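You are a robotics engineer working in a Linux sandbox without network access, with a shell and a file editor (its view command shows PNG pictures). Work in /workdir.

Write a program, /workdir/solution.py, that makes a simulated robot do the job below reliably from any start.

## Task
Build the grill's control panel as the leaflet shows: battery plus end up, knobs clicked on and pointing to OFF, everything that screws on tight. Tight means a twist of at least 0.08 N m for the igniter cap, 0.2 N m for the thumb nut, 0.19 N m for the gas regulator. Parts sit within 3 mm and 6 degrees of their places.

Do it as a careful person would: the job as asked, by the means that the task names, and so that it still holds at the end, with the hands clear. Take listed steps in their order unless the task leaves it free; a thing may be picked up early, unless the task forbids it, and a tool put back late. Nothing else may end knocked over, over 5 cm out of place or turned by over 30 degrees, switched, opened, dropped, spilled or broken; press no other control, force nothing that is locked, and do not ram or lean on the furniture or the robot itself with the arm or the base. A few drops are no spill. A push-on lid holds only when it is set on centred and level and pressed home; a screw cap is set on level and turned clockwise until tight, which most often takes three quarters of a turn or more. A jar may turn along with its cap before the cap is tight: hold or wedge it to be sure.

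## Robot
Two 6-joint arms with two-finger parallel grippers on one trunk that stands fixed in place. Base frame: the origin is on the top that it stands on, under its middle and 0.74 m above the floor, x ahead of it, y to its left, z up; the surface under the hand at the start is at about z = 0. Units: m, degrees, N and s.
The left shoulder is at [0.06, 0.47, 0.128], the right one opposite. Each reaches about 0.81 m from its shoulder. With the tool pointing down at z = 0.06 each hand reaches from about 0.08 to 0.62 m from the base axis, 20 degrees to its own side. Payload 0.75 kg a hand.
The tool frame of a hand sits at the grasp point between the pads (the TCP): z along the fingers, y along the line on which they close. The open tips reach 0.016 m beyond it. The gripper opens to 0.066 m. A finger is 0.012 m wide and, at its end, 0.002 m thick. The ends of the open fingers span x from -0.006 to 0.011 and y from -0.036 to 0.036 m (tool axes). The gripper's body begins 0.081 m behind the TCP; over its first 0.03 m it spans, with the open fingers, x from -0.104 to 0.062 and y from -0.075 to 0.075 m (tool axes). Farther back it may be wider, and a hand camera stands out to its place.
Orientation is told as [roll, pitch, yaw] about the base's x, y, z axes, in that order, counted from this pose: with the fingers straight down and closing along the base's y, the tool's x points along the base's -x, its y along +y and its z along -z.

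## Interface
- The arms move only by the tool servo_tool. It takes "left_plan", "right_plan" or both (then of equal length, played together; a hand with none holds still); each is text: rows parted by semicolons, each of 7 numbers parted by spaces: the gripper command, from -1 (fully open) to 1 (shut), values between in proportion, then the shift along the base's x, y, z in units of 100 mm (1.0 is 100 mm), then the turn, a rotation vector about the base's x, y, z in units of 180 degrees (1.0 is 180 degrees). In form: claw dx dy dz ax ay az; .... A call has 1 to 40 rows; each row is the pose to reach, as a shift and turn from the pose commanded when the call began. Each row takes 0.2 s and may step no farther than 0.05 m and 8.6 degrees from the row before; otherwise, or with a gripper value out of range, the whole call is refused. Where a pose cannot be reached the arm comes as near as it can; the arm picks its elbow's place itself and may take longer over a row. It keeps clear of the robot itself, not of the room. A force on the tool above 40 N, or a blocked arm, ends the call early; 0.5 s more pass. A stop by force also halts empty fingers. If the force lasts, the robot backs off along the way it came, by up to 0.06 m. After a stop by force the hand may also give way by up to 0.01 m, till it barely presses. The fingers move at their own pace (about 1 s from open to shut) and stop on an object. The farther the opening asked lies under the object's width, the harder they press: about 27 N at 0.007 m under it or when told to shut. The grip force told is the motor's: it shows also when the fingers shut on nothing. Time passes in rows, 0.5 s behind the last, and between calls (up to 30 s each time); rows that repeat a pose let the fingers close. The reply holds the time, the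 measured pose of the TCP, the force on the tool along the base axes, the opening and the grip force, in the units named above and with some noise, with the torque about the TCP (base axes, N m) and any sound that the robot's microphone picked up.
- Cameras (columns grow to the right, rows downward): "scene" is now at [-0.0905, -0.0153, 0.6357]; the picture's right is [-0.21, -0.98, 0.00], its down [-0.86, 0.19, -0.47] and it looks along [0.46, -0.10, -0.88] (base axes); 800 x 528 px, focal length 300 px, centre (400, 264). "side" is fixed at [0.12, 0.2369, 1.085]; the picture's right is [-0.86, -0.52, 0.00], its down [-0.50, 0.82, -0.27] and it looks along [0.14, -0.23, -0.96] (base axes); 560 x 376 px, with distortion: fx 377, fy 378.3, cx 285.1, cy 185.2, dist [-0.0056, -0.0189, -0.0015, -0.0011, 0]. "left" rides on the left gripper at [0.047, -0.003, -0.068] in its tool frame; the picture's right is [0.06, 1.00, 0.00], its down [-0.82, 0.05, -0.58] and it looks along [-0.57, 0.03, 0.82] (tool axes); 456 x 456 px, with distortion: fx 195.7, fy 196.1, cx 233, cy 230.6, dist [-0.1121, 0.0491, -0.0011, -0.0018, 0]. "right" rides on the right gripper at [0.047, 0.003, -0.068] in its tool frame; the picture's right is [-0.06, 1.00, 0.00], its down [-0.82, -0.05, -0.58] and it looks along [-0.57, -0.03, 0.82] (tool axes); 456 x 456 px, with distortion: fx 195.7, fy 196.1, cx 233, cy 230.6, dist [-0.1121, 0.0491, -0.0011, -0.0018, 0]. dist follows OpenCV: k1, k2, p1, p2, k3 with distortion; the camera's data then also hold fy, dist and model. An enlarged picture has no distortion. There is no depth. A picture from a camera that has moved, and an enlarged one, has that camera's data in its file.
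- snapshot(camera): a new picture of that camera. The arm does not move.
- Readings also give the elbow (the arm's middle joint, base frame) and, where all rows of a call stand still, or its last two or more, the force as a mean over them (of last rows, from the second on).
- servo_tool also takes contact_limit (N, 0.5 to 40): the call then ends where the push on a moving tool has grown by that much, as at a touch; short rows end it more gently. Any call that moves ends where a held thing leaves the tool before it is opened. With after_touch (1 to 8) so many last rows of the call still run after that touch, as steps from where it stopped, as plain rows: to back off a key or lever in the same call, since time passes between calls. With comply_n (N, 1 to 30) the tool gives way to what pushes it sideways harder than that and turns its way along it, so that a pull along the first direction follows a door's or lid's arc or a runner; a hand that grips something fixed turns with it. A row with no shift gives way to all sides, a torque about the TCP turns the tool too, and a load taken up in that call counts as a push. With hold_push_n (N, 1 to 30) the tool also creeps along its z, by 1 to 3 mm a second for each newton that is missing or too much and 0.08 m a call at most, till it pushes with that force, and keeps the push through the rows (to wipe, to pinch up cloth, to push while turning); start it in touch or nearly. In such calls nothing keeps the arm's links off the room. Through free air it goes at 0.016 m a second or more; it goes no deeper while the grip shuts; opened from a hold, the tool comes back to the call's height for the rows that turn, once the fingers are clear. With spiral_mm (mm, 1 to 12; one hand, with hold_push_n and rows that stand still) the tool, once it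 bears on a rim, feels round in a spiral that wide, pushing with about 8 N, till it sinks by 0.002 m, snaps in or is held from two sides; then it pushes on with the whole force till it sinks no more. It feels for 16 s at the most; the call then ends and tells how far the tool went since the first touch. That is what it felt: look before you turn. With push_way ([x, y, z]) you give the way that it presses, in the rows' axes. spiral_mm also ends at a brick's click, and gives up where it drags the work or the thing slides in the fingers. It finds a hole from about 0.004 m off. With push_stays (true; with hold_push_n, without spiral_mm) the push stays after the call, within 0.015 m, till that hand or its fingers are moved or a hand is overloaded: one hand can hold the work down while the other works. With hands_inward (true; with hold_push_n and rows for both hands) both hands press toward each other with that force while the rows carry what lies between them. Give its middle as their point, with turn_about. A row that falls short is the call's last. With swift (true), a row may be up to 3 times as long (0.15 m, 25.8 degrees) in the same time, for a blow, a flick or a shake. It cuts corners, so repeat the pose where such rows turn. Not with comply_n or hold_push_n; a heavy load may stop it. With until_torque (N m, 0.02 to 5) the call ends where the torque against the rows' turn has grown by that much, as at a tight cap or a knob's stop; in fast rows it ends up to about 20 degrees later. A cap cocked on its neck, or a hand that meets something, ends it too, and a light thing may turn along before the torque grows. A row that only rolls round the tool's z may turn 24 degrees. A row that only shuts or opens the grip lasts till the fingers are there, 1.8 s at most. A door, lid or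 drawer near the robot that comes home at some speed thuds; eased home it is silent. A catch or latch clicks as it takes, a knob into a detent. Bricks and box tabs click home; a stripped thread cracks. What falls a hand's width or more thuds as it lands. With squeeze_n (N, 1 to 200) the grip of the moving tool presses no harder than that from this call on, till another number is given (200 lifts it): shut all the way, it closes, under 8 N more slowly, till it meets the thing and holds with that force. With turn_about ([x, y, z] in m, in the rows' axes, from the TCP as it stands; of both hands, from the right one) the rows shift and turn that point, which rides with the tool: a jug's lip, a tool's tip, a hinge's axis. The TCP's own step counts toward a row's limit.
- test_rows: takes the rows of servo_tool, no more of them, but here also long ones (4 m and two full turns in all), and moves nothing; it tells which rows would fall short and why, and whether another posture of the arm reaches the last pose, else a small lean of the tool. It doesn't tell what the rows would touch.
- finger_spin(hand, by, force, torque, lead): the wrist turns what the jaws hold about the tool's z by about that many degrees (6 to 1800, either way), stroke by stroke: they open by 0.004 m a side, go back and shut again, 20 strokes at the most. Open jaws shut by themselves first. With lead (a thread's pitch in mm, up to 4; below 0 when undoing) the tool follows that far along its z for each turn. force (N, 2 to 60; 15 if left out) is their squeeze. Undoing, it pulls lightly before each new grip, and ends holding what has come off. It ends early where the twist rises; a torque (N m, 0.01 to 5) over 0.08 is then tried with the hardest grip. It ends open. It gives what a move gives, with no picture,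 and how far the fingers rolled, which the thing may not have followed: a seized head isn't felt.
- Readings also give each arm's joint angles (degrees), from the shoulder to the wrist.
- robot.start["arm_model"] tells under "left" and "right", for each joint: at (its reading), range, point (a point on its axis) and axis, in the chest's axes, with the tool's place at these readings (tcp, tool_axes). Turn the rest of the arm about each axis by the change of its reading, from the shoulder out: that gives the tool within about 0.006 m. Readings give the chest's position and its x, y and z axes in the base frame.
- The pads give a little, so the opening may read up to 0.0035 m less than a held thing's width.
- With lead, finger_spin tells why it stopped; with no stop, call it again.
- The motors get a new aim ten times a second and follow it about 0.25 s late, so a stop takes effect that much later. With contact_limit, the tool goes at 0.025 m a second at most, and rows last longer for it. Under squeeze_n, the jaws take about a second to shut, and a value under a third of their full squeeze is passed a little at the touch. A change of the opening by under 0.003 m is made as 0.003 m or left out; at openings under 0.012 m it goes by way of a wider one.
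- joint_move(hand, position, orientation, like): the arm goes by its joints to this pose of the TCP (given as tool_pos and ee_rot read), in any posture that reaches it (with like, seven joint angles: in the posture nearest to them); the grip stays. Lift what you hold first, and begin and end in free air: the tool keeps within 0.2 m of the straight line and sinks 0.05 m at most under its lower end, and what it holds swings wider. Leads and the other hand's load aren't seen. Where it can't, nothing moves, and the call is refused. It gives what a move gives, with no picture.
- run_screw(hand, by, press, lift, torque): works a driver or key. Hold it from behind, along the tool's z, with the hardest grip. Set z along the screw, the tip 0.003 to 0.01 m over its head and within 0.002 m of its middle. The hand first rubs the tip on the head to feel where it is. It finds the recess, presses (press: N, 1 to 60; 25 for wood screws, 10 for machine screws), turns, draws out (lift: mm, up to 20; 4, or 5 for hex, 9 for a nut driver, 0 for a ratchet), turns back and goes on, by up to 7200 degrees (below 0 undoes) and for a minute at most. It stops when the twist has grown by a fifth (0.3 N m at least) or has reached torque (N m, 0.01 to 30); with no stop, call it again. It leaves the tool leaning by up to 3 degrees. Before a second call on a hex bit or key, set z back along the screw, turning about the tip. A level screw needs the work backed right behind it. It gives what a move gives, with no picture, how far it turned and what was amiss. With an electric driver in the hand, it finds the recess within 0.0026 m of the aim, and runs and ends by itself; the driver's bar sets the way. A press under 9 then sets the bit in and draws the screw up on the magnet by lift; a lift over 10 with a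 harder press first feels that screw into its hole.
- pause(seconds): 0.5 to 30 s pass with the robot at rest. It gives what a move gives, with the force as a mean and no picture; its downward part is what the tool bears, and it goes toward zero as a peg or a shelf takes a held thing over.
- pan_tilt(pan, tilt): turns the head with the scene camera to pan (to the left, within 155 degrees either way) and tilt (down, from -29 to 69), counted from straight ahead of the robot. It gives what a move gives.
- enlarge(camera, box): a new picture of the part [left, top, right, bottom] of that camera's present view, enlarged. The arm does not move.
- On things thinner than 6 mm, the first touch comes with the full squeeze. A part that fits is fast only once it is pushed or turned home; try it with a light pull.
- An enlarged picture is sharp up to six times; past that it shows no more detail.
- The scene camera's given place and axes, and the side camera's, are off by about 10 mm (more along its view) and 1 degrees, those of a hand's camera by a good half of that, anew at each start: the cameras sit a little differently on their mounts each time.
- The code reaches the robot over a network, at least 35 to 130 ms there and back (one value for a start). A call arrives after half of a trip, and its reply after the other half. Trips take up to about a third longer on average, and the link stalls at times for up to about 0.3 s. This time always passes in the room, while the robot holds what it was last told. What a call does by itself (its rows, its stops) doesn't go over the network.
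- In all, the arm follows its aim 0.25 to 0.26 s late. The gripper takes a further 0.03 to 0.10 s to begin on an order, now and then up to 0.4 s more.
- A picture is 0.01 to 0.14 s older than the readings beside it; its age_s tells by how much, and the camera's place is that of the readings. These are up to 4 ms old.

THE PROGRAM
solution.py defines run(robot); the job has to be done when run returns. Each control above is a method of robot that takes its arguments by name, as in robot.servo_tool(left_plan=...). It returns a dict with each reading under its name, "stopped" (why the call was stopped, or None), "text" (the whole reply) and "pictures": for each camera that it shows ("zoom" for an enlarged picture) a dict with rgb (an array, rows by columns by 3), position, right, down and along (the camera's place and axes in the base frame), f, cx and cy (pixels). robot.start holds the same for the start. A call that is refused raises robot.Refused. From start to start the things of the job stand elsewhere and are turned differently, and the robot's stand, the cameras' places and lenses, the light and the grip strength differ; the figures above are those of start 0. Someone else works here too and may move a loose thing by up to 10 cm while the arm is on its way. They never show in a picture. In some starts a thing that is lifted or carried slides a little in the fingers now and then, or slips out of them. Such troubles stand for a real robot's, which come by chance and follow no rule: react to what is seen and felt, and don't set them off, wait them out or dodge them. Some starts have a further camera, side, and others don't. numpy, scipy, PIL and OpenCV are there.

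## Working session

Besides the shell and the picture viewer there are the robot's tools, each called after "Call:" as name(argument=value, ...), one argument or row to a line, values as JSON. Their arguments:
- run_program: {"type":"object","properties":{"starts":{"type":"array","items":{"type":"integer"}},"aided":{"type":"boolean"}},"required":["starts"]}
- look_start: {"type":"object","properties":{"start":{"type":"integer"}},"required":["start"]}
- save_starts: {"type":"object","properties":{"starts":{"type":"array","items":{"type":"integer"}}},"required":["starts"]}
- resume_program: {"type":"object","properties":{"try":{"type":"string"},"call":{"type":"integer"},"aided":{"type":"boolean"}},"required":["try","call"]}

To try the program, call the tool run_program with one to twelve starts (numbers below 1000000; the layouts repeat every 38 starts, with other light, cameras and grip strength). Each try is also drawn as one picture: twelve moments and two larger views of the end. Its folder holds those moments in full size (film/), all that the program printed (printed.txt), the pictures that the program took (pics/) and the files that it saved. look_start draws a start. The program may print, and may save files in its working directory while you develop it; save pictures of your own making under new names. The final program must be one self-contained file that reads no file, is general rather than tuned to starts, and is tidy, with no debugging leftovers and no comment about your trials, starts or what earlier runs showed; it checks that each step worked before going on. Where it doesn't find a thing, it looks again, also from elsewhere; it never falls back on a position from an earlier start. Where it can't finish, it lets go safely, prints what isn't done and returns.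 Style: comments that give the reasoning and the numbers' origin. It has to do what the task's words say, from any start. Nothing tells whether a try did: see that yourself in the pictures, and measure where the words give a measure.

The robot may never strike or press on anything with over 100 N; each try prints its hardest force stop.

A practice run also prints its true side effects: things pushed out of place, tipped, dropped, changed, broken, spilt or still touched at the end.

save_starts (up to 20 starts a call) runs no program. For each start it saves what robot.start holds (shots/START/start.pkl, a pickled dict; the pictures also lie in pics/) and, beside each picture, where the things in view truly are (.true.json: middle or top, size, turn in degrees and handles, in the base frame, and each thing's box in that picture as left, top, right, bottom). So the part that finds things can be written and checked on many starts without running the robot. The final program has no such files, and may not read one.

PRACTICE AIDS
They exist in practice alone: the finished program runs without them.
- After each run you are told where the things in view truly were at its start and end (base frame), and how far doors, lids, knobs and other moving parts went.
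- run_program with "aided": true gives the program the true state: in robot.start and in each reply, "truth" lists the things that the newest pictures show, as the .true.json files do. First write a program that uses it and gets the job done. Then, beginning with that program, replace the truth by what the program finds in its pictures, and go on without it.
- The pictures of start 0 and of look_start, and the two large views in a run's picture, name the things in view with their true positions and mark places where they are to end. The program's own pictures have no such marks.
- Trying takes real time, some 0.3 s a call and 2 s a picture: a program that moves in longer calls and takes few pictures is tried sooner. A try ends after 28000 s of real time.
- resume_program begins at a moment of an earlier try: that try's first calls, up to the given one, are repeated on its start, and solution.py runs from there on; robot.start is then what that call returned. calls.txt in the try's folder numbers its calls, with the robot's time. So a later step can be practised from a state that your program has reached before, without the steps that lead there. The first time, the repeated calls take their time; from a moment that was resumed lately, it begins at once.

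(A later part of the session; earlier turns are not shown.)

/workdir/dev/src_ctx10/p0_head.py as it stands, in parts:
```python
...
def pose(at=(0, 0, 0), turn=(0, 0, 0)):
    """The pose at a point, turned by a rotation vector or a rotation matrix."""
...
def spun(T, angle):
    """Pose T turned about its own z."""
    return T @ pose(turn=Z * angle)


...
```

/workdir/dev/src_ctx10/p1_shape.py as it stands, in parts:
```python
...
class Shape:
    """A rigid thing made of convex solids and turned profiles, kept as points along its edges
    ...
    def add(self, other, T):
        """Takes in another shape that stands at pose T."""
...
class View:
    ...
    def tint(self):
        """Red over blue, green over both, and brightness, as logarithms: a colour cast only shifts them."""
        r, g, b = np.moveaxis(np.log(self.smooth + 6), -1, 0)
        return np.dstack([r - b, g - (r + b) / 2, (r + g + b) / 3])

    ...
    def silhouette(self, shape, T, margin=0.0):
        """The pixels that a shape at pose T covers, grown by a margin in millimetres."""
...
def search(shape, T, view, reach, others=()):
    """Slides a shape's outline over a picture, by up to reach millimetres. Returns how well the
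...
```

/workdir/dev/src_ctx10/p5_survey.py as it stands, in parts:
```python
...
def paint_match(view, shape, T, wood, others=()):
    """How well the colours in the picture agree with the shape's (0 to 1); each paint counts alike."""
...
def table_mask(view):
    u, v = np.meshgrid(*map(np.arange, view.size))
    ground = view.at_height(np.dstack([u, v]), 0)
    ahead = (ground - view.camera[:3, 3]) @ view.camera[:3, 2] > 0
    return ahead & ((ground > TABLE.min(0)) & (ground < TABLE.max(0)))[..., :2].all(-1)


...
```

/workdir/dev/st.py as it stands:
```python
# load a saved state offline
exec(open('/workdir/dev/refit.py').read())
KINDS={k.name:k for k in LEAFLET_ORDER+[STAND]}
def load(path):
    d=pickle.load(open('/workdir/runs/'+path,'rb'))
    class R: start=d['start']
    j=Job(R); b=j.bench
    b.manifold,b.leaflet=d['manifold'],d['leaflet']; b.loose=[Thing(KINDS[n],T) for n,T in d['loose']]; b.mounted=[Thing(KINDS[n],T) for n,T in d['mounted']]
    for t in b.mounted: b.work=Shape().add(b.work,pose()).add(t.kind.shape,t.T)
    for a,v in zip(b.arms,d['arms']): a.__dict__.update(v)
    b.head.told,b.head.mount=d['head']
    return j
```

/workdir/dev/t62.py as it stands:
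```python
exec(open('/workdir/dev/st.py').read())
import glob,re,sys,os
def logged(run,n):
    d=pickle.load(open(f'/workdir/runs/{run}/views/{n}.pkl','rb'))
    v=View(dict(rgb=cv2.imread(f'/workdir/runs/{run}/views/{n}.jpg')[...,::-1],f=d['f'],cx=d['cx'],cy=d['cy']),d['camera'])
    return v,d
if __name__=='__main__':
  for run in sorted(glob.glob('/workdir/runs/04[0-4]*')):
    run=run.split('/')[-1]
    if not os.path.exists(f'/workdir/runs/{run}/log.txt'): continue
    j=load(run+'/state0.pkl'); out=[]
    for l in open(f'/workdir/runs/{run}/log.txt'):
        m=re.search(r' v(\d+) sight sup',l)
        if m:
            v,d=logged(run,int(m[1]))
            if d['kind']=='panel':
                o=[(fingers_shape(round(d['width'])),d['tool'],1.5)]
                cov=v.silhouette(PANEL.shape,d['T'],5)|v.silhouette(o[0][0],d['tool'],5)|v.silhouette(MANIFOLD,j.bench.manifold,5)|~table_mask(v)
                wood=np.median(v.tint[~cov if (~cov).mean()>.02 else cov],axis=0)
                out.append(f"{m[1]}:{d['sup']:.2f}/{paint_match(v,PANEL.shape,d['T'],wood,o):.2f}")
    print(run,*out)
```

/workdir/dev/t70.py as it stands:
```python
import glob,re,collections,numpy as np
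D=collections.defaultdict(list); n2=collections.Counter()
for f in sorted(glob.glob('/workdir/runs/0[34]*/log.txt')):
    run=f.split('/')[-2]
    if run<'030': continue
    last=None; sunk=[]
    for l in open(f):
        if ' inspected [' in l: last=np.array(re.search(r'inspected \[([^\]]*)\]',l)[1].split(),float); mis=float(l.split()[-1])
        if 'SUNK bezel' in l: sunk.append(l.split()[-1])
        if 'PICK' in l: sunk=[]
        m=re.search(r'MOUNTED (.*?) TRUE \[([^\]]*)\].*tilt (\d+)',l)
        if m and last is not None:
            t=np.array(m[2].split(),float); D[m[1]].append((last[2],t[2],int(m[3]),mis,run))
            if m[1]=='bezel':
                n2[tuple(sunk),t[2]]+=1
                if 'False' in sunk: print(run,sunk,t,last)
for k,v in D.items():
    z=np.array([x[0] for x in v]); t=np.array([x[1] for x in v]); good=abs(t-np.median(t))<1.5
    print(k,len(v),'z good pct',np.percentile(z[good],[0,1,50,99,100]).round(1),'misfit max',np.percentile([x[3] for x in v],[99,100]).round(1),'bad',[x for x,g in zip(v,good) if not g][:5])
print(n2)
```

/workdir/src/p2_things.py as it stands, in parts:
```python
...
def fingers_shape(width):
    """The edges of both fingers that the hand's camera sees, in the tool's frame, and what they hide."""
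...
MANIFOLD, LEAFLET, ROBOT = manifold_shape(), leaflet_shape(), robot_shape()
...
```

```bash
cd /workdir; cat >> dev/t70.py <<'E'
for k,v in D.items(): print(k,[(round(float(x[0]),1),x[4][:3]+x[4][9:]) for x in v if x[0]>1.8])
E
python3 dev/t70.py | tail -8; cat src/p3_arm.py
```

```text
valve [(1.9, '0369'), (2.4, '0369'), (2.4, '03710'), (2.3, '03711'), (3.1, '03711'), (2.3, '0372'), (2.3, '0374'), (2.1, '0374'), (1.9, '0376'), (2.3, '0376'), (2.9, '0378'), (3.0, '0378'), (2.0, '0379'), (2.7, '0379'), (3.3, '0379')]
igniter [(2.0, '0369'), (2.7, '03711'), (2.9, '0372'), (2.3, '0374'), (2.3, '0376'), (2.4, '0378'), (2.7, '0379')]
panel [(2.0, '0372'), (2.0, '04887')]
thumb nut [(2.0, '0372'), (3.3, '0372'), (2.9, '0376'), (2.0, '0378'), (2.5, '0378'), (1.9, '0379'), (2.3, '04887')]
bezel [(2.3, '03711'), (2.6, '0372'), (2.7, '0372'), (3.0, '0372'), (3.0, '0374'), (2.7, '0378'), (3.4, '0378'), (2.0, '0379'), (3.0, '0379'), (2.4, '0379'), (3.5, '04889')]
knob [(2.2, '03711'), (2.0, '03711'), (6.6, '03711'), (3.4, '0372'), (3.5, '0372'), (3.7, '0372'), (3.3, '0378'), (2.3, '0378'), (2.7, '0378'), (15.3, '04889')]
battery [(3.3, '03711'), (3.4, '0372'), (3.3, '0376'), (3.5, '0378'), (2.9, '0379')]
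igniter cap []


# ---------------------------------------------------------------------------------------------
# The arms
# ---------------------------------------------------------------------------------------------

# Link lengths and the forward set of the elbow, from the joints' places in robot.start["arm_model"].
UPPER_ARM, FOREARM, WRIST_TO_TCP, ELBOW_SET = 305.94, 300.0, 200.0, 11.31
FINGERS_DOWN = np.diag([-1.0, 1.0, -1.0])
OPEN = 66.0
GIVE = np.array([0, 0.29, 0.215, 0, 0.26, 0])       # degrees that the joints yield to one N m, as measured


def hand_pose(at, yaw, tilt=0.0):
    """The fingers pointing down, or tilted about the line on which they close."""
    return pose(at, euler("ZY", (yaw, tilt)) @ FINGERS_DOWN)


def camera_of(picture):
    u, _, v = np.linalg.svd(np.array([picture[key] for key in ("right", "down", "along")], float).T)
    return pose(1000 * np.asarray(picture["position"]), u @ v)


def enlarge(robot, name, lens, camera, points, border):
    """An enlarged picture that just holds the points, for a camera at the given pose."""
    p = carry(inv(camera), points)
    flat = np.clip(p[:, :2] / np.maximum(p[:, 2:], 1.0), -1.6, 1.6)
    k1, k2 = lens.get("dist", (0.0, 0.0))[:2]
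    r2 = np.square(flat).sum(1, keepdims=True)
    pixels = flat * (1 + k1 * r2 + k2 * r2 * r2) * lens["f"] + (lens["cx"], lens["cy"])
    size = np.array(lens["rgb"].shape[1::-1], float)
    low, high = np.clip(pixels.min(0), 0, size), np.clip(pixels.max(0), 0, size)
    half = size / 2 * np.clip(((high - low) / size).max() + border, 1 / 6, 1)
    middle = np.clip((low + high) / 2, half, size - half)
    box = [int(round(edge)) for edge in (*(middle - half), *(middle + half))]
    return robot.enlarge(camera=name, box=box)["pictures"]["zoom"]


class Arm:
    """One arm. It is steered in joint angles, since both of its faults are the joints':
    each lags behind its command by its friction, and each reads off by a fixed angle."""

    def __init__(self, robot, side):
        self.robot, self.side = robot, side
        start = robot.start
        self.shoulder = 1000 * (np.array(start["chest position"]) + start["arm_model"][side]["point"][1])
        # The waist meets the robot's body at 77 degrees inward and 65 outward (test_rows tells);
        # at 30 the elbow is 8 mm from full stretch. The other limits are those of arm_model.
        inward = -1 if side == "left" else 1
        waist = sorted((76.5 * inward, -64.0 * inward))
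        self.low = np.array([waist[0], -104, 30, -175, 12, -172], float)
        self.high = np.array([waist[1], 70, 178, 175, 126, 172], float)
        self.error = np.zeros(6)                # true angle minus reading
        self.claw = -1.0
        self.pace = 1.0                         # the share of its full speed that it goes at
        self.refused = []                       # poses that the robot would not take
        self.clicked = False                    # whether a click was heard since this was last reset
        self.take(start)
        self.lag = self.slack(self.read)[0]     # command minus reading
        self.lens = start["pictures"][side]
        self.told_mount = inv(self.place(self.read)) @ camera_of(self.lens)
        self.mount = self.told_mount
        # At rest the arm points a little outward, where it hides nothing from the head's camera.
        self.rest = hand_pose((self.shoulder + (256, -45 * inward, 0)) * (1, 1, 0) + 260 * Z, -10 * inward)

    # Kinematics. Both work on one pose or on a stack of them.

    def place(self, q):
        q = np.asarray(q, float)
        fore = euler("ZY", np.stack([q[..., 0], q[..., 1] + q[..., 2]], -1))
        upper = euler("ZY", np.stack([q[..., 0], q[..., 1] + ELBOW_SET], -1))
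        T = np.zeros(q.shape[:-1] + (4, 4))
        T[..., :3, :3], T[..., 3, 3] = fore @ euler("ZYZ", q[..., 3:]), 1
        T[..., :3, 3] = (self.shoulder + UPPER_ARM * upper[..., 2] + FOREARM * fore[..., 2]
                         + WRIST_TO_TCP * T[..., :3, 2])
        return T

    def joints(self, T):
        """Joint angles for a tool pose; out of reach, the elbow comes out straight."""
        wrist = T[..., :3, 3] - WRIST_TO_TCP * T[..., :3, 2] - self.shoulder
        bend = np.arccos(np.clip(((wrist ** 2).sum(-1) - UPPER_ARM ** 2 - FOREARM ** 2)
                                 / (2 * UPPER_ARM * FOREARM), -1, 1))
        waist = np.arctan2(wrist[..., 1], wrist[..., 0])
        lean = (np.arctan2(np.hypot(wrist[..., 0], wrist[..., 1]), wrist[..., 2])
                - np.arctan2(FOREARM * np.sin(bend), UPPER_ARM + FOREARM * np.cos(bend)))
        R = np.swapaxes(euler("ZY", np.degrees(np.stack([waist, lean + bend], -1))), -1, -2) @ T[..., :3, :3]
        q = [waist, lean, bend, np.arctan2(R[..., 1, 2], R[..., 0, 2]),
             np.arccos(np.clip(R[..., 2, 2], -1, 1)), np.arctan2(R[..., 2, 1], -R[..., 2, 0])]
        return np.degrees(np.stack(q, -1)) + (0, -ELBOW_SET, ELBOW_SET, 0, 0, 0)

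    @staticmethod
    def slack(q):
        """Command minus reading that the arm's weight causes at each joint, and how far friction lets
        it vary either way. Both grow with the links' lever; the factors are fitted to measured moves."""
        upper, fore, hand = (np.sin(np.radians(a)) for a in
                             (q[..., 1] + ELBOW_SET, q[..., 1] + q[..., 2], q[..., 1] + q[..., 2] + q[..., 4]))
        shoulder, elbow, none = upper + 0.52 * fore + 0.31 * hand, fore + 0.43 * hand, 0 * hand
        sag = -np.stack([none, 0.94 * shoulder, 0.5 * elbow, none, 0.26 * hand, none], -1)
        return sag, np.array([0.06, 0.22, 0.2, 0.1, 0.12, 0.14]) + np.abs(sag) * (0, 0.4, 0.2, 0, 0, 0)

    def readings_for(self, T):
        return self.joints(T) - self.error

    @property
    def tool(self):
        """Where the tool truly is, as far as is known."""
        return self.place(self.read + self.error)

    def take(self, reply):
        turn = euler("xyz", reply[self.side + "_ee_rot"]) @ FINGERS_DOWN
        self.read = self.joints(pose(1000 * np.array(reply[self.side + "_tool_pos"]), turn))
        self.width = 1000 * reply[self.side + "_width"]
        self.squeeze = reply[self.side + "_finger_force"]
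        self.clicked |= "snap" in str(reply.get("heard"))
        self.reply = reply

    def leeway(self, T, joints=slice(6)):
        """The degrees left to the nearest joint limit, for one pose or a stack."""
        q = self.readings_for(T)
        # Rolled toward the forearm, the hand's bracket takes up about 20 degrees of the wrist's bend.
        bracket = 106 + np.maximum(0, 150 - np.abs(q[..., 5])) - q[..., 4]
        return np.minimum(np.minimum(q - self.low, self.high - q)[..., joints].min(-1), bracket)

    def base_room(self, T):
        """The robot keeps the fingers about 132 mm and their rail 155 mm from the waist's axis (test_rows
        tells, give or take 20 mm by direction). This is what one pose, or a stack, leaves beyond that."""
        points = np.array([(0, y * half, z, 1) for half, z in ((44, 0), (35, -95)) for y in (-1, 0, 1)]).T
        distances = np.linalg.norm((T @ points)[..., :2, :] - self.shoulder[:2, None], axis=-2)
        return (distances - np.repeat((132, 155), 3)).min(-1)

    def can_take(self, T):
        """Asks the robot whether it would bring the tool down to a pose, and notes it if not."""
        above = self.within_reach(shifted(T, Z * 100))
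        path = np.vstack([self.sweep(self.tool, above), self.line(above, T)])
        rows = self.place(path[np.linspace(0, len(path) - 1, 30).astype(int)])
        reply = self.robot.test_rows(**self.plan(rows, unwound=True))
        if any("fall short" in key and "30" in str(value).split("(")[0] for key, value in reply.items()):
            self.refused.append(T)
            return False
        return True

    def within_reach(self, T, spare=2.0):
        """Pose T, leaning out about the TCP no more than the joints need to have some degrees to spare.
        The waist and the hand's roll gain nothing by that, so they don't count."""
        if self.leeway(T, slice(1, 5)) > spare:
            return T
        outward = unit((T[:3, 3] - self.shoulder) * (1, 1, 0))
        turns = Rotation.from_rotvec(np.outer(np.arange(0, 40, 0.5), np.cross(outward, Z)), degrees=True)
        leaning = np.tile(T, (len(turns), 1, 1))
        leaning[:, :3, :3] = turns.as_matrix() @ T[:3, :3]
        leeway = self.leeway(leaning, slice(1, 5))
        return leaning[np.argmax(leeway >= min(spare, leeway.max() - 1))]

    # Motion

    def plan(self, aims, unwound=False):
        """The aims as rows. test_rows goes straight from one rotation vector to the next, so for it they
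        have to be unwound: past half a turn they run on, rather than jump to the other side."""
        steps = np.array([gap(self.place(self.read + self.lag), aim) for aim in aims])
        for before, turn in zip(steps[:, 3:], steps[1:, 3:]) if unwound else ():
            turn[:] = min(turn, turn - 360 * unit(turn), key=lambda each: length(each - before))
        rows = [(self.claw, *step) for step in steps / np.repeat((100, 180), 3)]
        return {self.side + "_plan": ";".join(" ".join(f"{value:.5f}" for value in row) for row in rows)}

    def send(self, aims, **options):
        """Commands the tool through the aims, one to a row. False if the robot ended that early."""
        for first in range(0, len(aims), 40):
            rows = aims[first:first + 40]
            self.take(self.robot.servo_tool(**self.plan(rows), **options))
            self.lag = wrap(self.joints(rows[-1]) - self.read)
            if self.reply["stopped"] or any("out of reach" in key for key in self.reply):
                self.lag = np.zeros(6)
                return False
        return True

    def follow(self, path, stride=45.0, turn=8.0, pressing=False, **options):
        """Runs along finely spaced joint readings, each command led by the joint's play."""
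        sag, play = self.slack(path)
        leads = [np.clip(self.lag - sag[0], -play[0], play[0])]
        for step, limit in zip(np.diff(np.vstack([self.read, path]), axis=0), play):
            leads.append(np.clip(leads[-1] + 4 * step, -limit, limit))
        lags = sag + leads[1:]
        aims = self.place(np.vstack([self.read + self.lag, path + lags]))
        moves = np.array([gap(a, b) for a, b in zip(aims, aims[1:])])
        # Near full stretch the effort of lifting reads as a large force: with the panel, rows of 14 mm pass 40 N.
        stride = np.minimum(stride, self.pace * np.clip(1.6 * (path[:, 2] - 38), 6, 45))
        # A row goes a stride or a turn at most; the first and the last are short, so nothing jerks.
        cost = np.r_[0, np.cumsum(np.maximum(np.linalg.norm(moves[:, :3], axis=1) / stride,
                                             np.linalg.norm(moves[:, 3:], axis=1) / turn))]
        total = cost[-1]
        marks = [*np.linspace(0.5, total - 0.5, int(total) + 1), total - 0.12] if total > 1 else [0.8 * total]
        rows = []
        for at in np.interp([*marks, total], cost, np.arange(len(cost))):
            index = min(int(at), len(moves) - 1)
            rows.append(moved(aims[index], moves[index] * (at - index)))
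        done = self.send(rows, **options)
        if done and not pressing:
            self.lag = lags[-1]
        if "force" in str(self.reply["stopped"]):
            self.pace = max(self.pace / 2, 0.4)
        return done

    def line(self, A, B):
        step = gap(A, B)
        count = int(max(length(step[:3]) / 4, length(step[3:]) / 1.5)) + 1
        return self.readings_for(np.array([moved(A, step * (k + 1) / count) for k in range(count)]))

    def sweep(self, A, B):
        """The way by the joints, which keeps inside their limits, levelled where the reach allows."""
        start, goal = self.readings_for(A), self.readings_for(B)
        share = np.linspace(0, 1, int(np.abs(goal - start).max()) + 3)[1:]
        path = start + share[:, None] * (goal - start)
        poses = self.place(path + self.error)
        poses[:, 2, 3] = A[2, 3] + share * (B[2, 3] - A[2, 3])
        return self.readings_for(poses) if self.leeway(poses).min() > self.leeway(np.array([A, B])).min().clip(max=6) - 1 else path

    def run(self, path, **options):
        if not self.follow(path, **options):
            if not self.reply["stopped"]:
                self.refused.append(self.place(path[-1] + self.error))
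            raise Setback(f"the {self.side} arm fell short: {self.reply['stopped'] or 'out of reach'}")

    def go(self, T, within=None, **options):
        """Moves in a straight line; with a tolerance, corrects until the readings agree."""
        self.run(self.line(self.tool, T), **options)
        for _ in range(4 if within else 0):
            miss = gap(self.tool, T)
            if length(miss[:2]) < within and abs(miss[2]) < 1.5 * within and length(miss[3:]) < within:
                break
            self.run(self.line(self.tool, T))

    def roll(self, to, turn=22.0, **options):
        """Rolls the hand about its own axis to a reading of the last joint. False if it stopped before."""
        command = self.read + self.lag
        rolls = np.linspace(command[5], to, int(abs(to - command[5]) / turn) + 2)[1:]
        return self.send([self.place(np.r_[command[:5], roll]) for roll in rolls], **options)

    def settle(self, T):
        """Comes down to a pose from a little farther up, so that the joints end leaning on their friction
        the way they would go on. A degree at the shoulder and at the elbow is more than their play."""
        goal = self.readings_for(T)
        above = goal + (0, -1, -1, 0, 2, 0)
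        self.run(np.vstack([self.line(self.tool, self.place(above + self.error)), np.linspace(above, goal, 8)]), stride=5)

    def push(self, force):
        """Presses straight down, by the command at which the soft joints give just that force."""
        sinks = np.array([-gap(self.tool, self.place(self.read + self.error + step))[2] for step in np.eye(6)])
        sag, play = self.slack(self.read)
        lag = sag + (GIVE > 0) * np.sign(sinks) * play + GIVE * force * np.degrees(sinks) / 1000
        self.send(self.place(self.read + np.linspace(self.lag, lag, 7)[[1, 2, 3, 4, 5, 6, 6]]))

    def relax(self):
        """Takes the command back to where the arm is, so that it no longer presses."""
        self.follow(self.read[None])

    def grip(self, width, **options):
        self.claw, lag = float(np.clip(1 - 2 * width / OPEN, -1, 1)), self.lag
        self.send([self.place(self.read + lag)], **options)
        self.lag = lag

    # The hand's camera

    def look(self, points, border=0.1):
        picture = enlarge(self.robot, self.side, self.lens, self.tool @ self.mount, points, border)
        return View(picture, self.tool @ self.mount)

    def body(self):
        """The room that the whole arm takes up, in the base frame."""
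        shape = Shape().add(hand_shape(round(self.width)), self.tool).add(fingers_shape(round(self.width)), self.tool)
        elbow = self.shoulder + UPPER_ARM * euler("ZY", (self.read[0], self.read[1]))[:, 2]
        for ends in ((self.shoulder, elbow), (elbow, carry(self.tool, Z * -WRIST_TO_TCP))):
            shape.block(np.vstack([end + corners(*[(-28, 28)] * 3) for end in ends]))
        return shape

    def fingers(self):
        """The fingers as something that hides what is behind them."""
        return fingers_shape(round(self.width)), self.tool, 1.5

    def find_camera(self):
        """Finds how the camera truly sits on the hand, from where the fingers show at three openings."""
        views, shapes = [], []
        for width in (33, 50, OPEN):
            self.grip(width)
            views.append(self.look(carry(self.tool, corners((-10, 15), (-45, 45), (-25, 16))), border=0.05))
            views[-1].camera = self.told_mount
            shapes.append(fingers_shape(self.width))
        fits = []
        for ahead in (0, -10, 10, -20, 20):
            T = locate(shapes[0], [pose(self.told_mount[:3, 2] * ahead)], views[0], 20, (8, 8, 8, 0.6, 0.6, 0.6)).T
            fits.append(fit(shapes, T, views, (8, 8, 8, 0.6, 0.6, 0.6), expected=pose()))
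        best = max(fits, key=lambda each: each.support)
        if best.support < 0.7:
            raise Setback(f"the {self.side} camera does not show its fingers clearly")
        self.mount = inv(best.T) @ self.told_mount


class Head:
    """The scene camera."""

    def __init__(self, robot):
        self.robot = robot
        self.lens = robot.start["pictures"]["scene"]
        self.told = camera_of(self.lens)
        self.mount = pose()         # the true pose of the camera within the one that is told

    def look(self, points, border=0.02):
        camera = self.told @ self.mount
        p = carry(inv(camera), points)
        if (np.abs(p[:, :2]) * self.lens["f"] > 0.92 * p[:, 2:] * (self.lens["cx"], self.lens["cy"])).any():
            x, y, z = np.mean(points, axis=0) - camera[:3, 3]
            self.robot.pan_tilt(pan=float(np.degrees(np.arctan2(y, x))),
                                tilt=float(min(np.degrees(np.arctan2(-z, np.hypot(x, y))), 68)))
            camera = camera_of(self.robot.snapshot(camera="scene")["pictures"]["scene"]) @ self.mount
        picture = enlarge(self.robot, "scene", self.lens, camera, points, border)
        self.told = camera_of(picture)
        return View(picture, self.told @ self.mount)

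    def find_camera(self, view, shape, known, seen):
        """Finds how the camera truly sits, from a thing at a known pose that a view showed at another."""
        from_camera = Shape().add(shape, inv(view.camera) @ known)
        found = fit(from_camera, seen @ inv(known) @ view.camera, [view], (10, 10, 10, 1, 1, 1), expected=view.camera)
        self.mount = self.mount @ inv(found.T) @ view.camera
```

```bash
cd /workdir; cat src/p6_plan.py
```

```text
# ---------------------------------------------------------------------------------------------
# Planning: which hand, which grip, and by which way
# ---------------------------------------------------------------------------------------------

TRAVEL_HEIGHT = 115.0       # the finished work is under 100 mm high
RELAY = 60.0                # a grip that costs more is weighed against setting the part down between
TILTS = range(-45, 46, 5)
PAD, TIPS = (3, 0, 11), [(-2, 0, 16), (8, 0, 16)]       # the middle and the end of the pads, in the tool's frame

# The part is taken at pose start and brought to pose end, which is its seat if the plan is final.
Plan = collections.namedtuple("Plan", "cost grip start end final")
NO_PLAN = Plan(np.inf, None, None, None, False)


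def cheapest(plans):
    return min(plans, key=lambda plan: plan.cost, default=NO_PLAN)


class Grip:
    """How a hand takes a part. G: the tool's pose in the part's frame; clear: the rise that takes the fingers off it."""

    def __init__(self, arm, G, width, clear, cost, spare=20):
        self.arm, self.G, self.width, self.clear, self.cost = arm, G, width, clear, cost
        self.opening = min(width + spare, OPEN)


def standing_grip(arm, kind, tilt, yaw, width, tip, cost=0):
    turn = hand_pose((0, 0, 0), yaw, tilt)
    # The middle of the pads lies off the roll axis; a part that is to spin belongs on the axis.
    pad = carry(turn, (1, 0, 11) if kind.torque and not tilt else PAD)
    G = shifted(turn, (-pad[0], -pad[1], tip - carry(turn, TIPS)[:, 2].min()))
    return Grip(arm, G, width, kind.height - tip + 8, cost + tilt ** 2 / 40)


def clearance(cloud, T, shapes):
    """How near the shapes, given in the frame T, come to the cloud's points."""
    least = 30.0
    for shape in shapes:
        box = carry(T, shape.bounds(least))
        near = np.all([(axis > low) & (axis < high) for axis, low, high in zip(cloud.T, box.min(0), box.max(0))], 0)
        if near.any():
            least = min(least, shape.distance(carry(inv(T), cloud[near])).min())
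    return least


def lowest_point(T, shapes):
    return min(carry(T, np.vstack(shape.hulls))[:, 2].min() for shape in shapes)


def over_table(T, opening):
    """The room under the hand's body, less 5 mm for the arm's faults; none if the fingers would dig in."""
    heights = [carry(T, hull)[:, 2].min() for hull in hand_shape(round(opening)).hulls]
    return min(heights[4:]) - 5 if min(heights[:4]) > -1.5 else 0


def strain(arm, poses, rise):
    """A cost for working near the joints' limits, at the poses and on the way down to them."""
    leeway = np.minimum(arm.leeway(poses), arm.leeway(pose(Z * rise) @ poses))
    room = arm.base_room(poses)
    return np.where((leeway > 2) & (room > -20), 60 / np.maximum(leeway, 2) + np.maximum(0, 12 - room) ** 2 / 15, np.inf)


class Planner:
    def __init__(self, bench):
        self.bench = bench

    def cloud(self, but=None):
        return np.asfortranarray(np.vstack([carry(T, shape.cloud) for shape, T in self.bench.scenery(but)]))

    def landing(self, thing):
        """Where a thing that falls straight down first meets something."""
        cloud, shapes, T = self.cloud(but=thing), [thing.kind.shape], thing.T
        while lowest_point(T, shapes) > 2 and clearance(cloud, T, shapes) > 0:
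            T = shifted(T, -2 * Z)
        return T

    def best_turn(self, grip, parts, rise, opening, cloud):
        """Of a part's like poses, the one at which the hand works with most ease: (cost, pose)."""
        tools = parts @ grip.G
        strains = strain(grip.arm, tools, rise)
        hand = hand_shape(round(opening))
        best = np.inf, None
        for k in np.argsort(strains):
            if strains[k] >= best[0]:
                break
            if any(length(gap(tools[k], T) / (15, 15, 200, 3, 3, 3)) < 1 for T in grip.arm.refused):
                continue
            room = min(over_table(tools[k], opening),
                       *(clearance(cloud, shifted(tools[k], Z * up), [hand]) for up in (0, rise)))
            if room > 1 and strains[k] + 40 / room < best[0]:
                best = strains[k] + 40 / room, parts[k]
        return best

    def plan(self, thing, seat):
        """The next move for a part: to its seat if that can be done at once, else to a better place or pose."""
        cloud, tilt = self.cloud(but=thing), tilt_of(thing.T)
        best = self.mounting(thing, seat, cloud) if tilt < 30 or not thing.kind.waist else NO_PLAN
        if tilt > 8 or best.grip is None:
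            best = cheapest([best, self.righting(thing, cloud)])
        return best if best.grip else self.righting(thing, cloud, rolls=(-36, -24, -12, 12, 24, 36))

    def mounting(self, thing, seat, cloud):
        kind, starts, ends, plans = thing.kind, {}, {}, []
        grips = [(tilt, standing_grip(arm, kind, tilt, *way))
                 for tilt in TILTS for arm in self.bench.arms for way in kind.grips]
        for tilt, grip in sorted(grips, key=lambda each: each[1].cost):
            if cheapest(plans).cost < min(2 * grip.cost + 8, RELAY):
                break
            start = self.best_turn(grip, thing.T @ kind.turns, grip.clear, grip.opening, cloud)
            end = (np.inf, None) if kind.torque and tilt else self.best_turn(
                grip, self.bench.manifold @ seat @ kind.turns, kind.mouth + 10, grip.width + 10, cloud)
            plans.append(Plan(2 * grip.cost + start[0] + end[0], grip, start[1], end[1], True))
            for options, (cost, T) in ((starts, start), (ends, end)):
                if cost + grip.cost < options.get((grip.arm, tilt), [np.inf])[0]:
                    options[grip.arm, tilt] = cost + grip.cost, grip, T
        if cheapest(plans).cost > RELAY and starts and ends:
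            plans += self.relays(kind, list(starts.values()), list(ends.values()), cloud)
        return cheapest(plan for plan in plans if np.isfinite(plan.cost))

    def free_spots(self, points, cloud):
        """Poses all over the table (spots by turns), and the room that they leave around the given points."""
        floor = np.full((160, 280), 255, np.uint8)      # 5 mm cells
        origin = np.array([-50, -700])
        cells = np.round((cloud[cloud[:, 2] < TRAVEL_HEIGHT, :2] - origin) / 5).astype(int)
        floor[tuple(np.clip(cells, 0, np.array(floor.shape) - 1).T)] = 0
        free = 5 * cv2.distanceTransform(floor, cv2.DIST_L2, 5)
        spots = np.array([pose((x, y, 0)) for x in range(140, 541, 20) for y in range(-420, 421, 20)])
        spots = spots[:, None] @ np.array([pose(turn=Z * yaw) for yaw in ALL_ROUND])
        foot = points[::len(points) // 80 + 1, :2]
        cells = np.round((spots[..., :2, :2] @ foot.T + spots[..., :2, 3:] - origin[:, None]) / 5).astype(int)
        return spots, free[np.clip(cells[..., 0, :], 0, 159), np.clip(cells[..., 1, :], 0, 279)].min(-1)

    def relays(self, kind, starts, ends, cloud):
        """Plans that set the part down on a free place, from where another grip can mount it."""
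        spots, room = self.free_spots(kind.shape.cloud, cloud)
        usable = room > 10
        if not usable.any():
            return []
        choices = []
        for options in (starts, ends):
            costs = np.full((len(options), *usable.shape), np.inf)
            for row, (cost, grip, _) in zip(costs, options):
                row[usable] = cost + grip.cost + strain(grip.arm, spots[usable] @ grip.G, grip.clear)
            choices.append(costs if kind.period else costs.min(2, keepdims=True))
        bound = choices[0].min(0) + choices[1].min(0) + 400 / np.maximum(room if kind.period else room[:, :1], 1)
        plans = []
        for spot, yaw in zip(*np.unravel_index(np.argsort(bound, axis=None)[:40], bound.shape)):
            legs = []
            for options, costs in zip((starts, ends), choices):
                cost, grip, T = options[np.argmin(costs[:, spot, yaw])]
                ease, there = self.best_turn(grip, spots[spot, yaw] @ kind.turns, grip.clear, grip.opening, cloud)
                legs.append((cost + grip.cost + ease, grip, T, there))
            if np.isfinite(bound[spot, yaw]):
                plans.append(Plan(legs[0][0] + legs[1][0] + 400 / room[spot, yaw], *legs[0][1:], False))
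        return plans

    def berth(self, kind, grip, R, cloud):
        """A free place to set a part down, turned like R but for its heading, where the hand can also
        take it again: from above if it settles on its foot, else leaning toward its top. (cost, pose)."""
        T = kind.lying(R)
        spots, room = self.free_spots(carry(T, kind.shape.cloud), cloud)
        spots, room = spots[room > 10], room[room > 10]
        lean, heading = 45 * (tilt_of(T) > kind.steady + 10), np.degrees(np.arctan2(T[1, 2], T[0, 2]))
        again = [hand_pose(Z * 25, heading, lean), hand_pose(Z * 25, heading + 180, -lean)]
        costs = np.min([strain(grip.arm, spots @ tool, 50) for tool in again], axis=0) + 1500 / room
        order = np.argsort(costs + strain(grip.arm, spots @ T @ grip.G, grip.clear))
        options = [(np.inf, None)]
        for k in order[:30]:
            ease, there = self.best_turn(grip, (spots[k] @ T)[None], grip.clear, grip.opening, cloud)
            options.append((costs[k] + ease, there))
        return min(options, key=lambda each: each[0])

    def waist_grips(self, thing, rolls):
        """Grips square to a part's axis, however it lies: (G, spare opening, cost, lean, the level line to turn it about)."""
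        kind, T = thing.kind, thing.T
        width, height = kind.waist
        axis, floor = T[:3, 2], carry(T, kind.skin)[:, 2].min()
        heading = np.degrees(np.arctan2(axis[1], axis[0]))
        headings = ALL_ROUND if abs(axis[2]) > 0.99 else (heading, heading + 180)
        for heading, lean, roll, spare in itertools.product(headings, range(-60, 61, 3), rolls, (20, 9)):
            level = hand_pose((0, 0, 0), heading, lean)
            tool = pose(turn=axis * roll) @ level
            tool = shifted(tool, carry(T, Z * height) - carry(tool, PAD))
            # The pads are 10 mm wide, so they may sit up to 5 mm high to keep off the table.
            opening = min(width + spare, OPEN)
            lift = max(0, floor + 1.5 - carry(tool, np.vstack(hand_shape(round(opening)).hulls[:4]))[:, 2].min())
            if lift < 5 and over_table(shifted(tool, Z * lift), opening) > 1:
                cost = (lean ** 2 + 4 * roll ** 2) / 80 + 25 * (spare < 20)
                yield inv(T) @ shifted(tool, Z * lift), spare, cost, lean, level[:3, 1]

    def righting(self, thing, cloud, rolls=(0,)):
        """Takes a part by its waist, the hand leaning one way, and sets it down leaning the other way.
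        That turns it by up to 90 degrees: onto its foot, or from its head onto its side."""
        kind, T, plans = thing.kind, thing.T, []
        for G, spare, cost, lean, line in self.waist_grips(thing, rolls) if kind.waist else ():
            tilt = np.degrees(np.arctan2(np.cross(Z, T[:3, 2]) @ line, T[2, 2]))
            goals = [(share * kind.steady, 25 * share ** 2) for share in (-1, -0.5, 0, 0.5, 1)]
            goals += [(goal, 100 + 2 * (abs(goal) - 90)) for goal in (-96, -90, 90, 96) if abs(tilt) > 110]
            goals += [(tilt, 400)]      # merely carried to where it is easier to turn
            for goal, extra in goals:
                turn = wrap(goal - tilt)
                R = pose(turn=line * turn) @ T
                if abs(lean + turn) <= 60 and over_table(kind.lying(R) @ G, kind.waist[0] + 10) > 1:
                    grips = [Grip(arm, G, kind.waist[0], max(kind.height, 2 * kind.radius), 0, spare) for arm in self.bench.arms]
                    plans += [Plan(cost + extra + (lean + turn) ** 2 / 80, grip, T, R, False) for grip in grips]
        taken = []
        for plan in sorted(plans, key=lambda each: each.cost):
            if plan.cost > cheapest(taken).cost + 20:
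                break
            ease, _ = self.best_turn(plan.grip, T[None], plan.grip.clear, plan.grip.opening, cloud)
            room = over_table(kind.lying(plan.end) @ plan.grip.G, kind.waist[0] + 10)
            taken.append(plan._replace(cost=plan.cost + ease + 40 / room))
        for plan in sorted(taken, key=lambda each: each.cost)[:8]:
            cost, there = self.berth(kind, plan.grip, plan.end, cloud) if np.isfinite(plan.cost) else (np.inf, None)
            if np.isfinite(cost):
                return plan._replace(cost=plan.cost + cost + RELAY, end=there)
        return NO_PLAN

    def rise(self, arm, T, shapes):
        """Poses from T straight up to the travel height. Near full stretch the joints' friction
        reads as a large force, so the arm is eased back from its limits on the way."""
        poses = [T]
        while lowest_point(poses[-1], shapes) < TRAVEL_HEIGHT:
            poses.append(arm.within_reach(shifted(T, Z * 4 * len(poses)), min(2 + 0.6 * len(poses), 10)))
        return poses

    def route(self, arm, start, goal, load=None, but=None):
        """Joint readings that lead up, over and down to the goal, clear of everything."""
        shapes = [hand_shape(round(arm.width))] + ([load] if load else [])
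        up, down = self.rise(arm, start, shapes), self.rise(arm, goal, shapes)[::-1]
        ends = arm.joints(np.array([up[-1], down[0]]))
        # Where the direct way is not clear, the hand turns over the open middle of its own side.
        inward = np.sign(-arm.shoulder[1])
        middle = [arm.place((45 * inward, 0, 90, 0, 90, roll)) for roll in ends[:, 5]]
        middle = [pose(T[:3, 3] * (1, 1, 0) + 220 * Z, T[:3, :3]) for T in middle]
        cloud, routes = self.cloud(but), []
        for vias in ([], middle[:1], middle[1:], middle):
            stops = [up[-1], *vias, down[0]]
            over = np.vstack([arm.sweep(a, b) for a, b in zip(stops, stops[1:])])
            poses = arm.place(over[::2] + arm.error)
            room = min(min(clearance(cloud, T, shapes), lowest_point(T, shapes) - 80) for T in poses)
            routes.append((room, over))
            if room > 14:
                break
        room, over = max(routes, key=lambda each: each[0])
        if room < 2:
            raise Setback(f"there is no clear way for the {arm.side} arm")
        return np.vstack([arm.readings_for(np.array(up)), over, arm.readings_for(np.array(down))])
```

```bash
cd /workdir; cp -r src dev/src_ctx11; cat dev/refit.py | head -20; cat > dev/t71.py <<'E'
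# paint match in logged inspect views
exec(open('/workdir/dev/t62.py').read().split("if __name__")[0])
D=collections.defaultdict(list)
for run in sorted(glob.glob('/workdir/runs/04[0-8]*')):
    run=run.split('/')[-1]
    if not os.path.exists(f'/workdir/runs/{run}/state0.pkl'): continue
    j=load(run+'/state0.pkl'); b=j.bench; fits=[]; work=None
    for l in open(f'/workdir/runs/{run}/log.txt'):
        m=re.search(r' v(\d+) sight_work sup',l)
        if m: work=int(m[1]); fits=[]
        m=re.search(r' v(\d+) inspect sup (\S+)',l)
        if m: fits.append((float(m[2]),int(m[1])))
        m=re.search(r'MOUNTED (.*?) (TRUE.*)?$',l)
        if m and fits:
            v,d=logged(run,max(fits)[1]); W=pickle.load(open(f'/workdir/runs/{run}/views/{work}.pkl','rb'))['T']
            kind=KINDS[d['kind']]; sh=Shape().add(MANIFOLD,pose())
            for n,T in d['mounted']: sh.add(KINDS[n].shape,T)
            o=[(fingers_shape(round(d['width'])),d['tool'],1.5),(sh,W,0.5)]
            cov=v.silhouette(kind.shape,d['T'],5)|v.silhouette(o[0][0],d['tool'],5)|v.silhouette(sh,W,5)|~table_mask(v)
            wood=np.median(v.tint[~cov if (~cov).mean()>.02 else cov],axis=0)
            D[kind.name].append((round(paint_match(v,kind.shape,d['T'],wood,o),2),round(paint_match(v,kind.shape,spun(d['T'],180),wood,o),2),round(float((~cov).mean()),2),max(fits)[0],run[:3]+run[9:],max(fits)[1]))
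            fits=[]
for k,v in D.items(): print(k,len(v),'median',np.median([x[0] for x in v]),'sup min',sorted(x[3] for x in v)[:4],sorted(v)[:7])
E
python3 dev/t71.py
```

```text
# refit the two-decimal literals of a shape function in src/p2_things.py
exec(open('/workdir/dev/vt.py').read())
SRC='/workdir/src/p2_things.py'; NUM=re.compile(r'(?<![\w.])\d+\.\d\d+(?![\d])')
def source(name):
    t=open(SRC).read(); i=t.index(f'def {name}_shape'); j=t.find('\n\n\n',i); return t[i:j if j>0 else None]
def maker(name):
    t=source(name); P={k:float(k) for k in NUM.findall(t)}; ns=dict(globals())
    exec(NUM.sub(lambda m:f"P['{m[0]}']",t).replace('_shape()','_shape(P)'),ns)
    return ns[name+'_shape'],P
def write(name,P):
    t=source(name); new={}
    for k,v in P.items():
        s=f'{abs(v):.2f}'
        while s in new.values(): v=abs(v)+.01; s=f'{v:.2f}'
        new[k]=s
    a=open(SRC).read(); open(SRC,'w').write(a.replace(t,NUM.sub(lambda m:new[m[0]],t)))
class Fake:
    def __init__(s,st): s.start=pickle.load(open(f'/workdir/shots/{st}/start.pkl','rb'))
def logged(run,n):
    run=glob.glob(f"/workdir/runs/{run}*")[0] if run[-1]!="/" else "/workdir/runs/"+run; d=pickle.load(open(f'{run}/views/{n}.pkl','rb'))
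valve 94 median 0.97 sup min [0.81, 0.82, 0.83, 0.84] [(0.83, 0.77, 0.13, 0.96, '04587', 36), (0.92, 0.86, 0.34, 0.88, '04011', 15), (0.92, 0.89, 0.22, 0.85, '04888', 62), (0.93, 0.84, 0.13, 0.91, '04117', 47), (0.94, 0.88, 0.14, 0.94, '04011', 29), (0.94, 0.89, 0.71, 0.83, '04119', 17), (0.94, 0.89, 0.79, 0.86, '04119', 55)]
igniter 31 median 1.0 sup min [0.82, 0.83, 0.84, 0.84] [(0.47, 0.47, 0.29, 0.82, '04116', 56), (1.0, 1.0, 0.05, 0.84, '04588', 78), (1.0, 1.0, 0.06, 0.84, '04014', 87), (1.0, 1.0, 0.06, 0.84, '04885', 77), (1.0, 1.0, 0.06, 0.88, '0417', 52), (1.0, 1.0, 0.07, 0.84, '04585', 82), (1.0, 1.0, 0.08, 0.87, '0415', 53)]
panel 27 median 1.0 sup min [0.93, 0.94, 0.96, 0.96] [(0.92, 0.56, 0.56, 0.96, '04012', 82), (0.99, 0.65, 0.74, 0.93, '04119', 80), (1.0, 0.58, 0.38, 0.98, '04010', 77), (1.0, 0.58, 0.39, 0.97, '04015', 81), (1.0, 0.58, 0.4, 0.94, '04482', 189), (1.0, 0.58, 0.4, 0.96, '0454', 151), (1.0, 0.58, 0.4, 0.99, '04888', 114)]
thumb nut 42 median 0.835 sup min [0.83, 0.83, 0.83, 0.83] [(0.76, 0.76, 0.17, 0.91, '0417', 84), (0.76, 0.76, 0.24, 0.9, '04116', 116), (0.77, 0.77, 0.12, 0.85, '04014', 137), (0.77, 0.77, 0.14, 0.88, '0413', 99), (0.77, 0.77, 0.17, 0.84, '04880', 158), (0.77, 0.77, 0.28, 0.89, '0415', 120), (0.78, 0.78, 0.26, 0.83, '04117', 111)]
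bezel 63 median 1.0 sup min [0.81, 0.92, 0.94, 0.94] [(0.82, 0.83, 0.14, 0.95, '0411', 172), (0.83, 0.83, 0.14, 0.94, '0417', 158), (0.83, 0.83, 0.17, 0.98, '0415', 173), (0.83, 0.83, 0.18, 0.96, '04015', 195), (0.83, 0.83, 0.2, 0.97, '04116', 180), (0.87, 0.87, 0.24, 0.98, '0413', 149), (0.91, 0.91, 0.23, 0.99, '04885', 198)]
knob 59 median 0.93 sup min [0.66, 0.69, 0.81, 0.83] [(0.46, 0.96, 0.21, 0.69, '04886', 418), (0.5, 0.5, 0.44, 0.92, '04117', 174), (0.68, 0.18, 0.14, 0.95, '04013', 226), (0.76, 0.26, 0.29, 0.95, '0410', 224), (0.81, 0.32, 0.04, 0.83, '04885', 374), (0.85, 0.35, 0.2, 0.83, '04116', 225), (0.85, 0.35, 0.35, 0.9, '0410', 210)]
battery 17 median 1.0 sup min [0.67, 0.81, 0.82, 0.89] [(0.0, 0.0, 0.03, 0.67, '04886', 439), (0.73, 0.73, 0.05, 0.93, '04117', 217), (0.85, 0.85, 0.05, 0.91, '04887', 489), (0.85, 0.85, 0.05, 0.94, '0410', 240), (0.93, 0.93, 0.28, 1.0, '04116', 241), (0.97, 0.98, 0.2, 0.92, '0417', 220), (1.0, 1.0, 0.03, 0.94, '04118', 256)]
igniter cap 17 median 0.85 sup min [0.85, 0.86, 0.86, 0.88] [(0.78, 0.78, 0.21, 0.9, '0415', 250), (0.79, 0.8, 0.37, 0.92, '04015', 285), (0.8, 0.8, 0.21, 0.9, '04117', 247), (0.81, 0.81, 0.36, 0.91, '04118', 285), (0.82, 0.8, 0.42, 0.95, '04119', 253), (0.83, 0.83, 0.22, 0.9, '04116', 269), (0.84, 0.84, 0.22, 0.9, '04011', 275)]
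regulator 17 median 0.94 sup min [0.9, 0.9, 0.92, 0.93] [(0.92, 0.93, 0.48, 0.93, '04014', 353), (0.93, 0.93, 0.46, 0.96, '04013', 292), (0.93, 0.93, 0.48, 0.95, '0411', 281), (0.93, 0.93, 0.51, 0.92, '04015', 303), (0.93, 0.93, 0.51, 0.94, '04887', 542), (0.93, 0.94, 0.5, 0.95, '04886', 505), (0.93, 0.94, 0.74, 0.96, '04117', 261)]
```

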